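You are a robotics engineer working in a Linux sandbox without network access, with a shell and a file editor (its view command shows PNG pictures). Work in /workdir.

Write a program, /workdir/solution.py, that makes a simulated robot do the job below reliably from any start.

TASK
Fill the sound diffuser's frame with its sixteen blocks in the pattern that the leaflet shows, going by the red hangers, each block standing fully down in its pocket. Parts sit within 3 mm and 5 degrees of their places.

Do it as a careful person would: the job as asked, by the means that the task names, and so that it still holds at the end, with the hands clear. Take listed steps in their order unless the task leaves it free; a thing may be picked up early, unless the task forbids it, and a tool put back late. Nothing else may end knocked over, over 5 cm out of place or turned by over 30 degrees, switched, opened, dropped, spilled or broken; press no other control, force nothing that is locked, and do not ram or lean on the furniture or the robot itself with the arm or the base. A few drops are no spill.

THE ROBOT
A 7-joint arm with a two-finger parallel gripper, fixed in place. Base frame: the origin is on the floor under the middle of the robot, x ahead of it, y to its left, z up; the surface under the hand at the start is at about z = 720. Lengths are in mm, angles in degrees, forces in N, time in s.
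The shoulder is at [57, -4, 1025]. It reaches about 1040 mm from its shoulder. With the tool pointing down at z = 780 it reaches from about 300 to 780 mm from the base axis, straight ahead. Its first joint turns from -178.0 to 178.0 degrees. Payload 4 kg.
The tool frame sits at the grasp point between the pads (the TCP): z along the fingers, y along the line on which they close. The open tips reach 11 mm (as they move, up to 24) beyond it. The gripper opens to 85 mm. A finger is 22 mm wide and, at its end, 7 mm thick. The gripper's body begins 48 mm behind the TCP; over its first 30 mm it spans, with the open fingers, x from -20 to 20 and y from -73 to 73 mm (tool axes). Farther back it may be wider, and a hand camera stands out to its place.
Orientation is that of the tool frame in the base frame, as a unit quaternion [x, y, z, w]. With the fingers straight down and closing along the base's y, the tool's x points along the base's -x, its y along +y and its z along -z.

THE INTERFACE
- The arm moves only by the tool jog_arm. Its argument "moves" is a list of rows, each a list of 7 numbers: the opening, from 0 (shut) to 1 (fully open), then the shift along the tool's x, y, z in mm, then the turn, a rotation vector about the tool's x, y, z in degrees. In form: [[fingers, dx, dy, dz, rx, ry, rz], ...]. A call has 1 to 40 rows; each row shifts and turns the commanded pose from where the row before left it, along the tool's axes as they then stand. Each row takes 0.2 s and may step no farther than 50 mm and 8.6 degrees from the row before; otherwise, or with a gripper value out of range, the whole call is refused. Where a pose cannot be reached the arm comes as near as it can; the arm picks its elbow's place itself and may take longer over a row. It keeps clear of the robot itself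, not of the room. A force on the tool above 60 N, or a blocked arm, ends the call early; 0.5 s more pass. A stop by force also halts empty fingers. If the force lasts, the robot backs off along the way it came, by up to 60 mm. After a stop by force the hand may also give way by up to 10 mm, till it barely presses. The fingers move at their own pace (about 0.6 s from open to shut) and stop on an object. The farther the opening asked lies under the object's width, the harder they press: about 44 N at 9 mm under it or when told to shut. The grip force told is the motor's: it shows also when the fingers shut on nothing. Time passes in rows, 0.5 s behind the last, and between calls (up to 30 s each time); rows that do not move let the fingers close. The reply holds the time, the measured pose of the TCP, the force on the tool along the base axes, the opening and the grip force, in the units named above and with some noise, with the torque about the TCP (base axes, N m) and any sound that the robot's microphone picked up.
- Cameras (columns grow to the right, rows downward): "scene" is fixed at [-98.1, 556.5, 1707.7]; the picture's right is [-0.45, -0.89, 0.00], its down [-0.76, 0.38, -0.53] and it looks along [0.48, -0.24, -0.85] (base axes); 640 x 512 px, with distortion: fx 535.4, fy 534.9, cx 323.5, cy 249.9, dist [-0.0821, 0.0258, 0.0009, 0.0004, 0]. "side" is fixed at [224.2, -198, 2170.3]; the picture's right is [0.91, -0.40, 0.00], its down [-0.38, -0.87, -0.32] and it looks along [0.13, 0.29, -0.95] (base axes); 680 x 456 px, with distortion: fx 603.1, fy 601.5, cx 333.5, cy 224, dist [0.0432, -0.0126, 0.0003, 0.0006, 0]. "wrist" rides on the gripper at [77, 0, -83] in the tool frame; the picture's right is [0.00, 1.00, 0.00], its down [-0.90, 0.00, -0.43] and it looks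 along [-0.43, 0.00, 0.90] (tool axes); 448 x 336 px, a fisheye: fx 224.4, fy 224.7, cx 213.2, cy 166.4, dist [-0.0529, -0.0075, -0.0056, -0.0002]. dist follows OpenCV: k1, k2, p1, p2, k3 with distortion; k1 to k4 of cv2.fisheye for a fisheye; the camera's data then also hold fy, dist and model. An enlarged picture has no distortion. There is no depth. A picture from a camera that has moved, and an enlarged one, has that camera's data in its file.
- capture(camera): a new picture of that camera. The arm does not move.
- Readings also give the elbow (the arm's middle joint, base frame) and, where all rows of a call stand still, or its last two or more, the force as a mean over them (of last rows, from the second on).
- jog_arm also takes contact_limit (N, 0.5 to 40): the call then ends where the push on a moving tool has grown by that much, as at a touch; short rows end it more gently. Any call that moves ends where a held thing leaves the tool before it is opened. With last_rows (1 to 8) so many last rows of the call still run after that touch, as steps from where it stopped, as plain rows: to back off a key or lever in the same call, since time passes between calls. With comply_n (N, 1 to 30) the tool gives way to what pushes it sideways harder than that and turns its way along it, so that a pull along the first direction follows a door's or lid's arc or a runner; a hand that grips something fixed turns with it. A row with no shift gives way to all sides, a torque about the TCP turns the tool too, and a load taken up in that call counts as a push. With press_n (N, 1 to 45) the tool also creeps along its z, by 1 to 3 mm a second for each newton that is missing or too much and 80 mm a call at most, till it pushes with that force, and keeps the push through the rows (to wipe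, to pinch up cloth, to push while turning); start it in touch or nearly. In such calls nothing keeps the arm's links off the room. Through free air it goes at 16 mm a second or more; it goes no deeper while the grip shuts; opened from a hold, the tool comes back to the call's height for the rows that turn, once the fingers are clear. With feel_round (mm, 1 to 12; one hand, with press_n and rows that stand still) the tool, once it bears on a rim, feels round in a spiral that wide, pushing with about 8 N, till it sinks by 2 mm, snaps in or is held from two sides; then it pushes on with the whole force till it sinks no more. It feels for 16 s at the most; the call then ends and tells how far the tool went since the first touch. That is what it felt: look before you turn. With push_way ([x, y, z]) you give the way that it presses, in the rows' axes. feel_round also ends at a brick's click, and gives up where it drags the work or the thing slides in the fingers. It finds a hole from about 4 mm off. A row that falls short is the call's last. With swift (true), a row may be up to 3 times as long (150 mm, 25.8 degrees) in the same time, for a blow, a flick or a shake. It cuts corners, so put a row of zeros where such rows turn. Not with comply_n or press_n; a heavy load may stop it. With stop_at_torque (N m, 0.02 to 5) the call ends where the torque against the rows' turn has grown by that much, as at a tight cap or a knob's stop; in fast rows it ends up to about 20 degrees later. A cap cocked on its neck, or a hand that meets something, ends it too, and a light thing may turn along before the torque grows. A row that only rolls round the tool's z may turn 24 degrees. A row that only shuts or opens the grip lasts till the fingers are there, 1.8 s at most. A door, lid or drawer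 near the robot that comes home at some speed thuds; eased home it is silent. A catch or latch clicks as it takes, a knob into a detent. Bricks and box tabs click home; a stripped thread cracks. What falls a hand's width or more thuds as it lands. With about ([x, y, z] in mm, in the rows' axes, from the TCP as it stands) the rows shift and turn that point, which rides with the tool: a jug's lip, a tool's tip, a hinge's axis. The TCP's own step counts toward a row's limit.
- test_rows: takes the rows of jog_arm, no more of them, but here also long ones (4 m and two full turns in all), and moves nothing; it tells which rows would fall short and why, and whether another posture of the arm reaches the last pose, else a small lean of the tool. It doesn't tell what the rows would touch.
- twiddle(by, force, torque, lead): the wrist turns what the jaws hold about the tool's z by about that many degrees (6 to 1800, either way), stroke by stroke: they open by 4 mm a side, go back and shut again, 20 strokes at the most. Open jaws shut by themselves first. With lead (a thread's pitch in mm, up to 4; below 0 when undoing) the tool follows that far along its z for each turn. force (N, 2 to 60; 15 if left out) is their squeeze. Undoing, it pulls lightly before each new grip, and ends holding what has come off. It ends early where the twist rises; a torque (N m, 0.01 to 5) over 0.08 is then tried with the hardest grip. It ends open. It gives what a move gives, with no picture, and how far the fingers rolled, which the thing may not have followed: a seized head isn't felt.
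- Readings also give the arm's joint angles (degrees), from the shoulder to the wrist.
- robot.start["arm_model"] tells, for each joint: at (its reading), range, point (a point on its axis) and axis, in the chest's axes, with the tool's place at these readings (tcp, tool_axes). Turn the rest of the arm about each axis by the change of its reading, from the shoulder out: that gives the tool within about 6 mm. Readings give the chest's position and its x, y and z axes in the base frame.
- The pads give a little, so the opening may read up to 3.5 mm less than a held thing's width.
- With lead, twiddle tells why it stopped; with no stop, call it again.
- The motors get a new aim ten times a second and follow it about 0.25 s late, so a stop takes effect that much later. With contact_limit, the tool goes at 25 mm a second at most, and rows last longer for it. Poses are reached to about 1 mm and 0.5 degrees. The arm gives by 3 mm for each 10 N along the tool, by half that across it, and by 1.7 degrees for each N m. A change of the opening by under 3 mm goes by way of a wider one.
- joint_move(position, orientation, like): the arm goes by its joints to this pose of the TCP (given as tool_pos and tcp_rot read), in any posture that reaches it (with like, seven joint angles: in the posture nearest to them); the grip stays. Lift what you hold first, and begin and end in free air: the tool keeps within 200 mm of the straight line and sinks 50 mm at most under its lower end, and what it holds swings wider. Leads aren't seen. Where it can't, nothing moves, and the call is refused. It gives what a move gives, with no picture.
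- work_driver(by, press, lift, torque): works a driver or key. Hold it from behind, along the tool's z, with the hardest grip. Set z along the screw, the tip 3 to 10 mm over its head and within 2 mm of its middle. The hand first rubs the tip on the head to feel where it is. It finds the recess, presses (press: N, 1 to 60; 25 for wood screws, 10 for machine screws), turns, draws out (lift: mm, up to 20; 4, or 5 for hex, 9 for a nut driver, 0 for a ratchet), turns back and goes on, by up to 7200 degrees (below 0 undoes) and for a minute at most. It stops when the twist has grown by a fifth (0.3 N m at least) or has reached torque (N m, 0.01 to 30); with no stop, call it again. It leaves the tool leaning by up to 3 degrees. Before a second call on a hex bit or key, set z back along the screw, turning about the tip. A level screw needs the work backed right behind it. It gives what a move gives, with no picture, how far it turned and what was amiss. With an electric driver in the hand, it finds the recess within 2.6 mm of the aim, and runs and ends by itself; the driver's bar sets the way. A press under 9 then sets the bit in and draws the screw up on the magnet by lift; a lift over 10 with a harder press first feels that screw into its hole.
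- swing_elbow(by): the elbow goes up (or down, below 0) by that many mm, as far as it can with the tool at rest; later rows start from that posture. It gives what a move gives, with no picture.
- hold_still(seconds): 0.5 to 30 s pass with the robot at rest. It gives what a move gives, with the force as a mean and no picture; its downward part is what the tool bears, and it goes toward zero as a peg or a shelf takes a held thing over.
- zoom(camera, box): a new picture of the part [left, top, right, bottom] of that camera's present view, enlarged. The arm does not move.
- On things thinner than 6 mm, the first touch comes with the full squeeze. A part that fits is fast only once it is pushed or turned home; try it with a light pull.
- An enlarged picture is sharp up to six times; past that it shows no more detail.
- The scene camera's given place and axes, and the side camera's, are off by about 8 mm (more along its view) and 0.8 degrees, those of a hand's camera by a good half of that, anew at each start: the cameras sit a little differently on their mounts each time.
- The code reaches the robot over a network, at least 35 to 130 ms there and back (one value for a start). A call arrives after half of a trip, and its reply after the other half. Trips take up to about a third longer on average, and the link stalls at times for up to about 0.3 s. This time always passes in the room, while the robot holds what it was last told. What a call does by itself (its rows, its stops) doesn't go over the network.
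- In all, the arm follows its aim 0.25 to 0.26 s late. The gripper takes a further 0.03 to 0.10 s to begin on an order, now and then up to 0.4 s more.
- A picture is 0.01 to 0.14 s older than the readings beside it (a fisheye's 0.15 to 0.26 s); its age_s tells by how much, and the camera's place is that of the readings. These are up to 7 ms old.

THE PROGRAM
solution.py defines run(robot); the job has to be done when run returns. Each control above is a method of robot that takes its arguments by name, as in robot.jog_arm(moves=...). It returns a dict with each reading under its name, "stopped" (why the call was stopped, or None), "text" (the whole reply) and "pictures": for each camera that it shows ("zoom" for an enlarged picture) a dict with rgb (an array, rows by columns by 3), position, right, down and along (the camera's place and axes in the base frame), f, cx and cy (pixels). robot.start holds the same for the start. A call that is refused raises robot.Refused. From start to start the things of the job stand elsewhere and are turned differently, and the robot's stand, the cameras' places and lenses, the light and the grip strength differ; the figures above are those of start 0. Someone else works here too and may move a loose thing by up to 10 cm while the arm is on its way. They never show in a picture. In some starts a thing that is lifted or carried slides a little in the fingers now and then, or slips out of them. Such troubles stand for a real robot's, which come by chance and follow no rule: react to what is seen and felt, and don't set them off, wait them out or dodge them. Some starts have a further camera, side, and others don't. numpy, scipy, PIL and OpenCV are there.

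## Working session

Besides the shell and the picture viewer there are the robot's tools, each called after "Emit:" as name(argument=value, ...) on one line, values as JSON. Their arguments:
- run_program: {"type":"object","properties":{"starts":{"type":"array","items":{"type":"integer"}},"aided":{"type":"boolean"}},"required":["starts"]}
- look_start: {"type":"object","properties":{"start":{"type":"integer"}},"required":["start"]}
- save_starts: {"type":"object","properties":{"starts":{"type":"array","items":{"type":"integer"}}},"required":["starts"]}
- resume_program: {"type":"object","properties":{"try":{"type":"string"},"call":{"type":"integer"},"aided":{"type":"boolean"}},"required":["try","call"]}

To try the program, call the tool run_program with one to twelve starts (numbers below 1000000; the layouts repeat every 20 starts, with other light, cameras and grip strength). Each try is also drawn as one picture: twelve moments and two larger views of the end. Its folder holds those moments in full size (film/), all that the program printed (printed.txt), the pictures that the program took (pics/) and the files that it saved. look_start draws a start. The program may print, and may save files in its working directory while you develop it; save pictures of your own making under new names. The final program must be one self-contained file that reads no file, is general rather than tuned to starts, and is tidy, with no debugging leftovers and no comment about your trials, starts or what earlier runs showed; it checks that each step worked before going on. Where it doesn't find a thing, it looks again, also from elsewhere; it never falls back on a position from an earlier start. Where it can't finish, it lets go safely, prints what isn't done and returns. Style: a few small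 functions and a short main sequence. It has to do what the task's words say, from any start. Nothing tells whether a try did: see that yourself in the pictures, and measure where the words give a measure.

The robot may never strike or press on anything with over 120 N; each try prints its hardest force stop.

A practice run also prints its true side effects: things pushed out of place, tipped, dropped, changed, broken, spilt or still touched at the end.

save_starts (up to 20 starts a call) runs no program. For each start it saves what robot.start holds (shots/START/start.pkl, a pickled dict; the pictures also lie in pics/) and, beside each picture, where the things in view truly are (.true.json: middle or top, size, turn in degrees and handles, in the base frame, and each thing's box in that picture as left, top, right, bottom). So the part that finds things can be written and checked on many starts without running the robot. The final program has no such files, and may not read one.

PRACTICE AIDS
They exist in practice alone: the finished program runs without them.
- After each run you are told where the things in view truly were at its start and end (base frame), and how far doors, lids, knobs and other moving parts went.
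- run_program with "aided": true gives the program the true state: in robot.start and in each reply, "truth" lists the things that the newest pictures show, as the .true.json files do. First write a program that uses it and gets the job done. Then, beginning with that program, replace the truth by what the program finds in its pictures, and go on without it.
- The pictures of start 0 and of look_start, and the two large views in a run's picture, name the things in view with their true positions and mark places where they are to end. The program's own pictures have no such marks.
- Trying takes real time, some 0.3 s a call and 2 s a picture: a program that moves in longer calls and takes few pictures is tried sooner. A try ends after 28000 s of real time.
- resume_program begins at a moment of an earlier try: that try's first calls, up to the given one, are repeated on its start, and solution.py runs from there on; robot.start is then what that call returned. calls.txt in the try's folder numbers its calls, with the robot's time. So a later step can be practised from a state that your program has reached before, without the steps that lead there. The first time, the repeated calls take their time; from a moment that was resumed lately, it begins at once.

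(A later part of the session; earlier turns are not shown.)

View /workdir/pics/m.png

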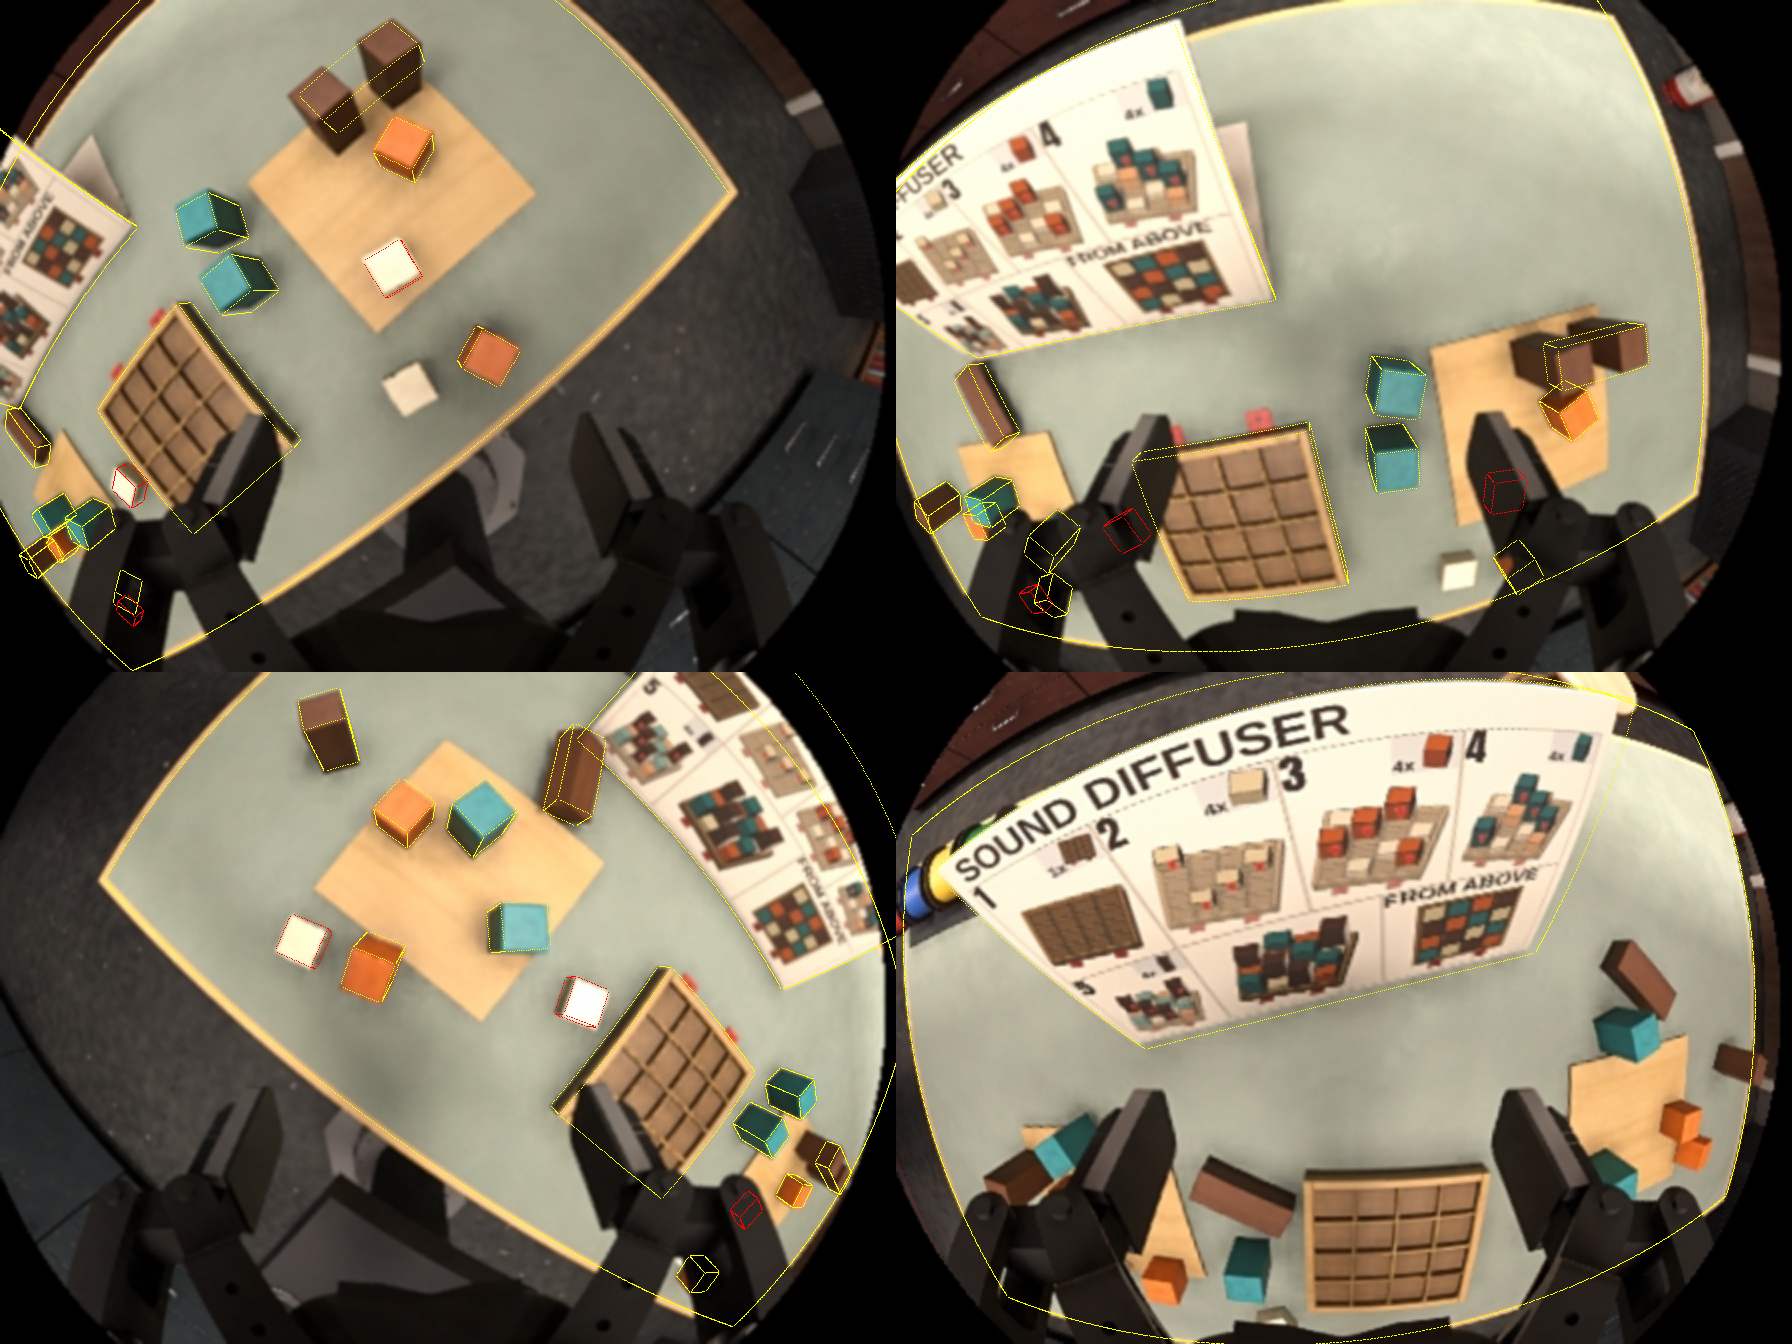

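```bash
cd /workdir && ls && wc -l src/*.py && cat src/a_geom.py src/b_view.py src/c_hand.py
```

```text
armdev.py
base.py
cal0.pkl
cal13_.pkl
cal14_.pkl
cal15_.pkl
cal19_.pkl
cal1_.pkl
cal2_.pkl
cal5_.pkl
col.py
collect1.py
collect2.py
ds.py
meas1.py
meas2.py
mont.py
pics
runs
shots
solution.py
src
start0
t1.py
t2.py
t3.py
world1.pkl
world13.pkl
world14.pkl
world15.pkl
world2.pkl
world5.pkl
  143 src/a_geom.py
  112 src/b_view.py
   28 src/c_hand.py
  138 src/d_fit.py
  159 src/e_find.py
  580 total
"""Fill the sound diffuser's frame with its sixteen blocks, as the leaflet's plan shows.

Lengths are in mm, angles in degrees; a pose is a 4x4 matrix in the base frame.
"""
import itertools
from dataclasses import dataclass

import cv2
import numpy as np
from numpy.linalg import inv, norm
from scipy.optimize import least_squares, linear_sum_assignment
from scipy.spatial.transform import Rotation

X, Y, Z = np.eye(3)
SIGNS = np.array(list(itertools.product((-1.0, 1.0), repeat=3)))

# The kit. The blocks are listed in the order of the leaflet's steps.
HEIGHT = {"cream": 30.0, "orange": 55.0, "teal": 80.0, "brown": 105.0}
WIDTH, BEVEL = 40.0, 1.0
FRAME_HALF = np.array([98.0, 98.0, 16.0])
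PITCH, POCKET_DEPTH = 45.0, 12.0
LEAFLET_HALF, LEAFLET_LEAN = np.array([213.0, 155.5, 1.0]), 60.5
PLAN_SCALE = 0.485
TABLE_Z, BOARD = 720.0, 9.0


class Trouble(Exception):
    """A step did not work out, so the table has to be looked at anew."""


# ---------------------------------------------------------------- geometry

def unit(v):
    return v / np.maximum(norm(v, axis=-1, keepdims=True), 1e-9)


def wrap(angle):
    return (angle + 180) % 360 - 180


def ramp(x, zero, one):
    return np.clip((x - zero) / (one - zero), 0, 1)


def pose(place=(0, 0, 0), turn=(0, 0, 0)):
    """Poses from places and rotation vectors; either may be a stack."""
    place, turn = np.broadcast_arrays(np.asarray(place, float), np.radians(turn))
    T = np.zeros(place.shape[:-1] + (4, 4))
    T[..., :3, :3] = Rotation.from_rotvec(turn.reshape(-1, 3).copy()).as_matrix().reshape(T.shape[:-2] + (3, 3))
    T[..., :3, 3], T[..., 3, 3] = place, 1
    return T


def turned(vector):
    return pose(turn=vector)


def from_axes(x, y, z, place):
    T = pose(place)
    T[:3, :3] = Rotation.from_matrix(np.column_stack([x, y, z])).as_matrix()
    return T


def nudged(T, step):
    """T shifted by step[:3] and turned about its own origin by step[3:], in base axes."""
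    return pose(T[..., :3, 3] + step[..., :3], step[..., 3:]) @ pose(-T[..., :3, 3]) @ T


def apply(T, points):
    return np.asarray(points, float) @ T[:3, :3].T + T[:3, 3]


def grid(xs, ys, step, z):
    """Points on a level plane, as a flat list."""
    x, y = np.meshgrid(np.arange(xs[0], xs[1] + 1e-6, step), np.arange(ys[0], ys[1] + 1e-6, step))
    return np.column_stack([x.ravel(), y.ravel(), np.full(x.size, float(z))])


def turn_of(T):
    return Rotation.from_matrix(T[..., :3, :3]).as_rotvec(degrees=True)


def angle_between(a, b):
    return np.degrees(np.arctan2(norm(np.cross(a, b), axis=-1), np.sum(a * b, axis=-1)))


@dataclass(eq=False)
class Box:
    """A cuboid; kind names the colour that it shows."""
    T: np.ndarray
    half: np.ndarray
    kind: str = ""

    @property
    def middle(self):
        return self.T[:3, 3]

    def corners(self, margin=0.0):
        return apply(self.T, SIGNS * (self.half + margin))

    def at(self, T):
        return Box(T, self.half, self.kind)

    def hides(self, eye, points):
        """Whether the box lies between the eye and each of the points."""
        eye, points = apply(inv(self.T), eye), apply(inv(self.T), points)
        way = points - eye + 1e-9
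        a, b = (-self.half - eye) / way, (self.half - eye) / way
        enter, leave = np.minimum(a, b).max(-1), np.maximum(a, b).min(-1)
        return (enter < leave) & (enter < 1) & (leave > 0)


def block(kind, T):
    return Box(T, np.array([WIDTH, WIDTH, HEIGHT[kind]]) / 2, kind)


def gaps(A, a, B, b):
    """Lower bounds of the distances between boxes with poses A, B and half sizes a, b."""
    R = A[:, :3, :3].transpose(0, 2, 1) @ B[:, :3, :3]
    t = np.einsum("nji,nj->ni", A[:, :3, :3], B[:, :3, 3] - A[:, :3, 3])
    S, i, j = abs(R), [1, 2, 0], [2, 0, 1]
    faces_a = abs(t) - a - np.einsum("nij,nj->ni", S, b)
    faces_b = abs(np.einsum("nij,ni->nj", R, t)) - b - np.einsum("nij,ni->nj", S, a)
    edges = (abs(t[:, j, None] * R[:, i] - t[:, i, None] * R[:, j]) - a[:, i, None] * S[:, j] - a[:, j, None] * S[:, i]
             - b[:, None, i] * S[:, :, j] - b[:, None, j] * S[:, :, i])
    edges = np.where(S < 0.999, edges / np.sqrt(np.maximum(1 - R * R, 1e-3)), -np.inf)
    return np.max([faces_a.max(1), faces_b.max(1), edges.max((1, 2))], axis=0)


def clearances(poses, parts, obstacles, enough=40.0):
    """For each pose of a body made of parts, its least distance from the obstacles."""
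    least = np.full(len(poses), enough)
    if obstacles:
        A, a = poses[:, None] @ np.array([p.T for p in parts]), np.array([p.half for p in parts])
        B, b = np.array([o.T for o in obstacles]), np.array([o.half for o in obstacles])
        local = np.einsum("oji,npoj->npoi", B[:, :3, :3], A[:, :, None, :3, 3] - B[:, :3, 3])
        rough = norm(np.maximum(abs(local) - b, 0), axis=-1) - norm(a, axis=1)[:, None]
        n, p, o = np.nonzero(rough < enough)
        if len(n):
            np.minimum.at(least, n, gaps(A[n, p], a[p], B[o], b[o]))
    return least


# ---------------------------------------------------------------- pictures

def camera_pose(picture):
    return from_axes(picture["right"], picture["down"], picture["along"], picture["position"])


def sample(image, uv, outside=0):
    """The image's values at the pixel places uv."""
    flat = np.asarray(uv, np.float32).reshape(-1, 2)
    padded = np.pad(flat, ((0, 1024 - len(flat) % 1024), (0, 0))).reshape(-1, 1024, 2)
    values = cv2.remap(image, padded, None, cv2.INTER_LINEAR, borderValue=(outside,) * 3)
    return values.reshape((-1,) + image.shape[2:])[:len(flat)].reshape(uv.shape[:-1] + image.shape[2:])


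def tints(rgb):
    """The logarithms of red and of blue against green, and of green itself."""
    log = np.log(rgb + 4)
    return log[..., 0] - log[..., 1], log[..., 2] - log[..., 1], log[..., 1]


def smoothed(image, width):
    small = cv2.resize(image, None, fx=0.25, fy=0.25, interpolation=cv2.INTER_AREA)
    return cv2.resize(cv2.GaussianBlur(small, (0, 0), width / 4), image.shape[::-1])


def table_tint(views):
    """The commonest tint of the bright pixels where the table is expected."""
    points = grid((350, 850), (-350, 350), 8, TABLE_Z)
    red, blue, light = tints(np.vstack([sample(v.rgb, v.project(points)) for v in views]))
    tint = np.column_stack([red, blue])[(light > np.percentile(light, 90) - 0.7) & (red < 0.15)]
    tries = tint[::len(tint) // 200 + 1]
    near = norm(tint - tries[:, None], axis=-1) < 0.03
    return tint[near[near.sum(1).argmax()]].mean(0).astype(np.float32)


def colour_maps(rgb, tint):
    """How much each pixel looks like each material, going by its colour against the table's."""
    red, blue, light = tints(rgb)
    red, blue = red - tint[0], blue - tint[1]
    plain = (np.hypot(red, blue) < 0.04) & (light > np.percentile(light, 80) - 0.9)
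    level = np.median(light[plain]) if plain.sum() > 300 else np.percentile(light, 70)
    plain = (plain & (abs(light - level) < 0.5)).astype(np.float32)
    light = light - level - smoothed(plain * (light - level), 20) / (smoothed(plain, 20) + 0.03)
    rosy = red + 0.4 * blue + 0.07 * ramp(light, -0.8, -1.4)
    table = ramp(np.hypot(red, blue), 0.075, 0.045) * ramp(light, 0.28, 0.18) * ramp(light, -1.3, -1.0)
    orange = ramp(red + 0.18 * light, 0.31, 0.37) * ramp(blue, -0.10, -0.16)
    brown = (ramp(rosy, 0.19, 0.23) * ramp(rosy, 0.52, 0.44) * ramp(light, 0.15, 0.0) * ramp(red, 0.1, 0.15)
             * (1 - orange))
    teal = ramp(red + 0.5 * blue, -0.07, -0.13) * ramp(red, 0.08, 0.02) * ramp(abs(blue + 0.08), 0.38, 0.28)
    cream = ((1 - table) * (1 - teal) * ramp(red - blue, 0.32, 0.25) * ramp(red, 0.18, 0.15)
             * ramp(light, -0.1, 0.05))
    wood = ramp(red - blue, 0.14, 0.2) * ramp(red, 0.1, 0.14) * ramp(rosy, 0.24, 0.2) * (1 - cream) * (1 - orange)
    hanger = ramp(rosy, 0.42, 0.5) * ramp(blue, -0.22, -0.14)
    return dict(table=table, cream=cream, orange=orange, teal=teal, brown=brown, wood=wood, hanger=hanger,
                light=light)


class View:
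    """A picture with its camera; hand holds the boxes of the gripper that were in the way."""

    def __init__(self, picture, hand=()):
        self.rgb = cv2.GaussianBlur(picture["rgb"].astype(np.float32), (0, 0), 0.6)
        self.size = np.array(self.rgb.shape[1::-1])
        self.stated = self.T = camera_pose(picture)
        self.focal = np.array([picture["f"], picture.get("fy", picture["f"])])
        self.centre = np.array([picture["cx"], picture["cy"]])
        self.model, self.dist = picture.get("model"), picture.get("dist")
        self.hand, self.maps, self.clear = list(hand), {}, None

    @property
    def eye(self):
        return self.T[:3, 3]

    def project(self, points):
        local = (points - self.eye) @ self.T[:3, :3]
        side, depth, k = local[..., :2], local[..., 2], self.dist
        off = np.sqrt(np.einsum("...i,...i", side, side)) + 1e-9
        if self.model == "fisheye":
            r = np.minimum(np.arctan2(off, depth), 1.35)
            r = r * np.polyval([k[3], k[2], k[1], k[0], 1], r * r)
        else:
            r = off / np.maximum(depth, 1e-3)
            if self.model:
                r = r * np.polyval([k[4], k[1], k[0], 1], np.minimum(r * r, 1.5))
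        return side * (r / off)[..., None] * self.focal + self.centre

    def outline(self, boxes, margin=0.0):
        """The mask of the pixels that the boxes cover."""
        mask = np.zeros(self.rgb.shape[:2], np.uint8)
        for box in boxes:
            corners = box.corners(margin)
            points = np.vstack([corners, (corners[:, None] + corners).reshape(-1, 3) / 2])
            points = points[(points - self.eye) @ self.T[:3, 2] > 5]
            if len(points) > 2:
                uv = np.clip(self.project(points), -5000, 5000)
                cv2.fillConvexPoly(mask, cv2.convexHull(uv.round().astype(np.int32)), 1)
        return mask.astype(np.float32)

    def develop(self, tint, mount_error=np.eye(4)):
        """Correct the camera's pose, and tell the materials and the pixels that show the room."""
        self.T = self.stated @ mount_error
        self.maps = colour_maps(self.rgb, tint)
        self.clear = 1 - self.outline(self.hand, 2.0)
        if self.model == "fisheye":
            rows, columns = np.indices(self.clear.shape)
            self.clear *= np.hypot(columns - self.centre[0], rows - self.centre[1]) < 0.98 * self.focal[0]
        return self

    def sees(self, points):
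        return sample(self.clear, self.project(points)) > 0.99


# ---------------------------------------------------------------- the hand and the arm

def tip_reach(opening):
    return float(np.interp(opening, [0, 40, 50, 65, 85], [24.0, 22.5, 20.7, 17.5, 11.0]))


def span(x, y, z):
    low, high = np.sort([x, y, z], axis=1).T
    return Box(pose((low + high) / 2), (high - low) / 2)


def finger_boxes(opening):
    """The two fingers with their links, in the tool frame."""
    pad, tip, boxes = opening / 2, tip_reach(opening), []
    for side in (-1, 1):
        boxes += [span((-11, 11), (side * pad, side * (pad + 7.5)), (tip - 8, tip)),
                  span((-12, 12), (side * pad, side * (pad + 16)), (tip - 36, tip - 6)),
                  span((-15, 15), (side * pad, side * (pad + 32)), (tip - 56, tip - 34))]
    return boxes + [span((-20, 20), (-min(pad + 40, 74), min(pad + 40, 74)), (-115, tip - 54))]


def hand_boxes(opening):
    """The fingers, the wrist and the cameras, in the tool frame."""
    return finger_boxes(opening) + [span((-40, 40), (-45, 45), (-150, -72)), span((-47, 47), (-47, 47), (-360, -150)),
                                    span((40, 102), (-18, 18), (-135, -72)), span((40, 88), (-52, 52), (-205, -140)),
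                                    span((-60, -35), (-22, 22), (-140, -78))]
```

```bash
cd /workdir && cat src/d_fit.py src/e_find.py
```

```text
# ---------------------------------------------------------------- fitting boxes to pictures

def evidence(view, kind):
    """For each pixel, how far it speaks for (1) or against (-1) a thing of this kind."""
    maps = view.maps
    if kind == "frame":
        light = maps["light"]
        lined = ramp(cv2.blur(abs(light - cv2.GaussianBlur(light, (0, 0), 2.5)), (13, 13)), 0.02, 0.06)
        score = (maps["wood"] + maps["brown"]) * (1.3 * lined - 0.3) - maps["table"]
    elif kind == "leaflet":
        score = maps["cream"] - maps["table"]
    else:
        others = sum(maps[other] for other in HEIGHT if other != kind)
        score = maps[kind] - maps["table"] - maps["wood"] * ramp(maps["light"], -0.6, -0.15) - 0.25 * others
    return score * view.clear


def face_patches(half, count=5):
    """Middles, normal axes and areas of patches that tile three faces of a box."""
    steps = (np.arange(count) + 0.5) / count * 2 - 1
    face = np.array([(1.0, a, b) for a in steps for b in steps])
    axes = np.repeat([0, 1, 2], len(face))
    return np.vstack([np.roll(face, k, 1) for k in range(3)]) * half, axes, 4 * half.prod() / half[axes] / len(face)


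def coverage(views, images, poses, half, count=5):
    """For each pose of a box, the sum of the images over its silhouettes."""
    patches, axes, areas = face_patches(half, count)
    R, place, total = poses[:, :3, :3], poses[:, None, :3, 3], 0
    for view, image in zip(views, images):
        eye = (view.eye - place) @ R
        way = abs(eye) - patches
        size = areas * np.maximum(way[:, np.arange(len(axes)), axes], 0) / np.einsum("npi,npi->np", way, way) ** 1.5
        points = (patches * np.sign(eye)) @ R.transpose(0, 2, 1) + place
        total = total + np.sum(size * sample(image, view.project(points)), axis=1)
    return total


def climb(score, poses, spread, rounds=12, keep=12, brood=10):
    """The best pose that a shrinking random search finds, starting from the given ones."""
    random = np.random.default_rng(len(poses))
    for shrink in np.geomspace(1, 0.08, rounds):
        best = poses[np.argsort(-score(poses))[:keep]]
        steps = random.normal(size=(keep * brood, 6)) * spread * shrink
        poses = np.concatenate([best, nudged(np.repeat(best, brood, 0), steps)])
    return poses[score(poses).argmax()]


def visible_edges(box, eye, spacing):
    """Points on the edges that face the eye, with their directions, outward normals and outline flags."""
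    eye, bevel, rows = apply(inv(box.T), eye), BEVEL * (box.kind in HEIGHT), []
    for k, s, t in itertools.product(range(3), (-1, 1), (-1, 1)):
        along, a, b = np.roll(np.eye(3), -k, 0) * [[1], [s], [t]]
        facing = [eye @ n > box.half @ abs(n) for n in (a, b)]
        count = int(2 * (box.half[k] - 2) / spacing) + 1
        if any(facing) and count > 1:
            core = (a + b) * (box.half - bevel) + np.linspace(-1, 1, count)[:, None] * along * (box.half[k] - 3)
            normal = unit(np.cross(along, core[0] - eye))
            normal *= np.sign(normal @ (a + b) + 1e-9)
            points = core + bevel * (unit(a + b) if all(facing) else normal)
            rows.append(np.hstack([apply(box.T, points), np.tile(
                [*box.T[:3, :3] @ along, *box.T[:3, :3] @ normal, not all(facing)], (count, 1))]))
    return np.vstack(rows) if rows else np.zeros((0, 10))


def match_edges(view, boxes, others, reach, guide=None):
    """Look up to reach mm to either side of the boxes' visible edges for their lines in the picture.

    With a guide image, only outlines where the guide falls off outwards count. Returns the points, the
    normals of the planes through the eye that they were seen in (in pixels per mm), and which were found.
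    """
    rows = []
    for box in boxes:
        edges = visible_edges(box, view.eye, 4.0)
        shown = view.sees(edges[:, :3]) & ((edges[:, 9] > 0) | (guide is None))
        for other in itertools.chain(boxes, others):
            if other is not box:
                shown &= ~other.hides(view.eye, edges[:, :3] + 0.2 * unit(view.eye - edges[:, :3]))
        rows.append(edges[shown])
    edges = np.vstack(rows)
    points, along, normal = edges[:, :3], edges[:, 3:6], edges[:, 6:9]
    if not len(points):
        return points, normal, np.zeros(0, bool)
    scale = norm(view.project(points + normal) - view.project(points), axis=1)
    reach = max(reach, 2.0 / np.median(scale))
    offsets = np.linspace(-reach, reach, 2 * min(int(reach * np.median(scale) * 2), 50) + 1)
    across = points[:, None] + offsets[:, None] * normal[:, None]
    profile = np.mean([sample(view.rgb if guide is None else guide, view.project(across + slide * along[:, None]))
                       for slide in (-1.2, 0, 1.2)], axis=0)
    step = offsets[1] - offsets[0]
    slope = np.gradient(profile, axis=1) / (step * scale.reshape((-1,) + (1,) * (profile.ndim - 1)))
    if guide is None:
        slope = norm(slope, axis=2) / (profile.mean((1, 2))[:, None] + 30) * 2
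    else:
        slope = -slope
    peaks = (slope[:, 1:-1] >= slope[:, :-2]) & (slope[:, 1:-1] > slope[:, 2:]) & (slope[:, 1:-1] > 0.06)
    best = (peaks * np.sqrt(abs(slope[:, 1:-1])) * np.exp(-(offsets[1:-1] / reach) ** 2)).argmax(1) + 1
    low, mid, high = (slope[np.arange(len(best)), best + k] for k in (-1, 0, 1))
    shift = offsets[best] + step * np.clip(0.5 * (low - high) / np.minimum(low - 2 * mid + high, -1e-6), -1, 1)
    planes = unit(np.cross(along, points + shift[:, None] * normal - view.eye))
    return points, planes * scale[:, None], peaks.any(1)


def robust_step(misses, sigma, width):
    """The step that makes the misses small; sigma tells how large each of its numbers may be expected to be."""
    def residuals(x):
        return np.concatenate([misses(x * sigma), x])
    return least_squares(residuals, np.zeros(len(sigma)), loss="cauchy", f_scale=width, max_nfev=12).x * sigma


def align(views, parts, T, sigma, reaches, others=(), guides=None):
    """Move a rigid group of parts from pose T till its edges lie on those in the pictures.

    sigma bounds the shifts along and turns about the group's axes. Returns the pose, the share of the
    visible edge points that agree with it, and their number.
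    """
    support, count = 0.0, 0
    for reach in reaches:
        boxes = [part.at(T @ part.T) for part in parts]
        matches = [match_edges(view, boxes, others, reach, guide)
                   for view, guide in zip(views, guides or [None] * len(views))]
        found = [(apply(inv(T), np.tile(view.eye, (ok.sum(), 1))), apply(inv(T), points[ok]), planes[ok] @ T[:3, :3])
                 for view, (points, planes, ok) in zip(views, matches)]
        eyes, points, planes = (np.vstack(column) for column in zip(*found))
        count = sum(len(ok) for _, _, ok in matches)
        if len(points) < 8:
            return T, 0.0, count

        def misses(step):
            return np.sum((apply(pose(step[:3], step[3:]), points) - eyes) * planes, axis=1)

        scale = norm(planes, axis=1)
        step = robust_step(misses, np.asarray(sigma, float), max(0.5, reach * np.median(scale) / 4))
        T = T @ pose(step[:3], step[3:])
        support = np.sum(abs(misses(step)) < np.maximum(0.8, 0.6 * scale)) / count
    return T, support, count


# ---------------------------------------------------------------- finding the things

LEVEL = np.array([1, 1, 0, 0, 0, 1.0])
RIM = Box(pose((0, 0, FRAME_HALF[2])), FRAME_HALF * [1, 1, 0.001])
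HANGERS = [Box(pose((x, -109, 2 - FRAME_HALF[2])), np.array([13.0, 11, 2])) for x in (-49, 49)]


def bare_table(views):
    """The points of a 10 mm grid at which bare table is seen."""
    points = grid((-200, 1300), (-1100, 1100), 10, TABLE_Z)
    votes = sum(sample(view.maps["table"] * view.clear, view.project(points)) for view in views)
    bare = cv2.morphologyEx((votes > 0.9).astype(np.uint8).reshape(221, 151), cv2.MORPH_OPEN, np.ones((3, 3)))
    _, labels, stats, _ = cv2.connectedComponentsWithStats(bare)
    if len(stats) < 2:
        raise Trouble("the table is not in view")
    return points[labels.ravel() == 1 + stats[1:, cv2.CC_STAT_AREA].argmax()]


def table_box(bare):
    (x, y), (width, depth), angle = cv2.minAreaRect(bare[:, :2].astype(np.float32))
    return Box(pose((x, y, TABLE_Z - 1), Z * angle), np.array([width / 2 + 10, depth / 2 + 10, 1]))


def scatter(table, step, z, yaws, lean=np.eye(4)):
    """Level poses all over the table."""
    places = apply(table.T, grid((-table.half[0], table.half[0]), (-table.half[1], table.half[1]), step, 0))
    places[:, 2] = z
    return pose(places[:, None], np.outer(yaws, Z)).reshape(-1, 4, 4) @ lean


def find_leaflet(views, table):
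    images, lean = [evidence(view, "leaflet") for view in views], turned(X * LEAFLET_LEAN)
    z = TABLE_Z + LEAFLET_HALF[1] * np.sin(np.radians(LEAFLET_LEAN))
    poses = scatter(table, 70, z, np.arange(-170, 0, 20), lean)
    T = climb(lambda P: coverage(views, images, P, LEAFLET_HALF, 9), poses, 30 * LEVEL * [1, 1, 1, 1, 1, 0.3])
    T, support, _ = align(views, [Box(np.eye(4), LEAFLET_HALF)], T, [20, 5, 20, 1, 3, 3], (15, 8, 4), guides=images)
    if support < 0.15:
        raise Trouble("the leaflet is not found")
    return Box(T, LEAFLET_HALF, "leaflet")


def leaflet_stand(leaflet):
    """The foot and the prop behind the leaflet."""
    upright = leaflet.T @ pose((0, -LEAFLET_HALF[1], 0), -X * LEAFLET_LEAN)
    return Box(upright @ pose((0, 120, 25)), np.array([LEAFLET_HALF[0], 90, 25]))


def without(views, images, boxes, table, margin):
    """The images, with nothing speaking for a thing in the boxes' outlines or off the table."""
    return [np.minimum(image, view.outline([table]) * (1 - view.outline(boxes, margin)))
            for view, image in zip(views, images)]


def find_frame(views, table, leaflet):
    """The frame's pose, up to quarter turns."""
    images = []
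    for view in views:
        filled = sum(view.maps[kind] for kind in ("cream", "orange", "teal"))
        images.append(evidence(view, "frame") + 0.6 * filled * view.clear)
    images = without(views, images, [leaflet, leaflet_stand(leaflet)], table, 5)
    poses = scatter(table, 40, TABLE_Z + FRAME_HALF[2], (0, 30, 60))
    return Box(climb(lambda P: coverage(views, images, P, FRAME_HALF, 9), poses, 15 * LEVEL * [1, 1, 1, 1, 1, 0.6]),
               FRAME_HALF, "frame")


def calibrate(views, frame, tint):
    """The hand camera's error on its mount, and the frame, from pictures of the frame from several sides."""
    error, sigma = np.eye(4), np.array([10, 10, 10, 1, 1, 1, 20, 20, 0.5, 0.001, 0.001, 10])
    for view in views:
        view.develop(tint)
    for reach in (25, 14, 7, 4, 2.5, 1.5, 1.5):
        boxes, found, count = [frame if reach > 5 else RIM.at(frame.T @ RIM.T)], [], 0
        for view in views:
            guide = cv2.GaussianBlur(1 - view.maps["table"], (0, 0), 1) if reach > 5 else None
            points, planes, ok = match_edges(view, boxes, (), reach, guide)
            found.append((inv(view.T) @ frame.T, apply(inv(frame.T), points[ok]), planes[ok] @ view.T[:3, :3]))
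            count += len(ok)

        def misses(step):
            back, on = inv(pose(step[:3], step[3:6])), pose(step[6:9], step[9:])
            return np.concatenate([np.sum(apply(back @ T @ on, points) * planes, 1) for T, points, planes in found])

        step = robust_step(misses, sigma, max(0.5, reach / 4))
        error, frame = error @ pose(step[:3], step[3:6]), frame.at(frame.T @ pose(step[6:9], step[9:]))
        for view in views:
            view.T = view.stated @ error
    if np.sum(abs(misses(step)) < 0.8) < 0.7 * max(count, 400):
        raise Trouble("the pictures of the frame do not agree")
    return error, frame


def turn_to_hangers(views, frame):
    """The frame turned so that its hangers lie on its -y side."""
    poses = frame.T @ turned(np.outer([0, 90, 180, 270], Z))
    images = [view.maps["hanger"] * view.clear for view in views]
    red = sum(coverage(views, images, poses @ hanger.T, hanger.half) for hanger in HANGERS)
    if red.max() <= 3 * np.sort(red)[-2] + 5e-4:
        raise Trouble("the hangers are not seen")
    return frame.at(poses[red.argmax()])


def lifted(poses, half):
    """The poses raised as far as needed to bring a box out of the table."""
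    lowest = poses[:, 2, 3] - abs(poses[:, 2, :3]) @ half
    return pose(np.outer(np.maximum(TABLE_Z - lowest, 0), Z)) @ poses


def fit_block(views, images, kind, seed, known):
    """The block that best explains what is seen round the seed, and how well it does."""
    half, random = block(kind, None).half, np.random.default_rng(0)
    shown = [k for k, view in enumerate(views) if view.sees(seed[None])[0]]
    shown.sort(key=lambda k: norm(views[k].eye - seed))
    views, images = [views[k] for k in shown[:6]], [images[k] for k in shown[:6]]
    if len(views) < 2:
        return None, 0.0
    fits = []
    for lean in (np.zeros(3), 90 * X) + ((None,) if seed[2] > TABLE_Z + 45 else ()):
        turns = turned(np.outer(random.uniform(0, 180, 240), Z))
        turns = turns @ turned(random.normal(size=(240, 3)) * [40, 40, 0] if lean is None else lean)
        places = seed + random.normal(size=(240, 3)) * 12
        places[:120, 2] = 0
        T = climb(lambda P: coverage(views, images, lifted(P, half), half), lifted(pose(places) @ turns, half),
                  np.array([6, 6, 5, 8, 8, 10.0]))
        T = lifted(T[None], half)
        fits.append((coverage(views, images, T, half)[0], T[0]))
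    score, T = max(fits, key=lambda fit: fit[0])
    share = score / coverage(views, [view.clear for view in views], T[None], half)[0]
    T, support, _ = align(views, [block(kind, np.eye(4))], T, [3, 3, 3, 5, 5, 5], (4, 3, 2), known)
    return block(kind, T), min(share, 0.6) + support


def find_blocks(views, table, fixed, known):
    """The blocks on the table besides the known ones; fixed are the leaflet and its stand."""
    places = apply(table.T, grid((-table.half[0], table.half[0]), (-table.half[1], table.half[1]), 12, 0))
    places = (places + np.outer([18, 31, 42, 58, 75, 95, 120, 145], Z)[:, None]).reshape(-1, 3)
    pixels = [view.project(places) for view in views]
    weights = [(450 / norm(places - view.eye, axis=1)) ** 2 for view in views]
    total = sum(w * sample(view.clear, uv) for view, uv, w in zip(views, pixels, weights)) + 0.7
    found = []
    for kind in ("teal", "orange", "brown", "cream"):
        plain, tried = [evidence(view, kind) for view in views], np.zeros(len(places), bool)
        for _ in range(10):
            same = [b for b in known + found if b.kind == kind]
            if len(same) >= 4:
                break
            images = without(views, plain, fixed + same, table, 2)
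            votes = sum(w * sample(cv2.GaussianBlur(image, (0, 0), 2), uv)
                        for image, uv, w in zip(images, pixels, weights)) / total * ~tried
            if votes.max() < 0.2:
                break
            seed = places[votes.argmax()]
            tried |= norm((places - seed) * [1, 1, 0.5], axis=1) < 25
            box, quality = fit_block(views, images, kind, seed, known + found)
            if quality > 0.8 and clearances(box.T[None], [box.at(np.eye(4))], known + found)[0] > -8:
                found.append(box)
            if DEBUG: print(kind, seed.round(), votes.max().round(2), box and box.middle.round(), np.round(quality, 2), box in found)
    return found
```

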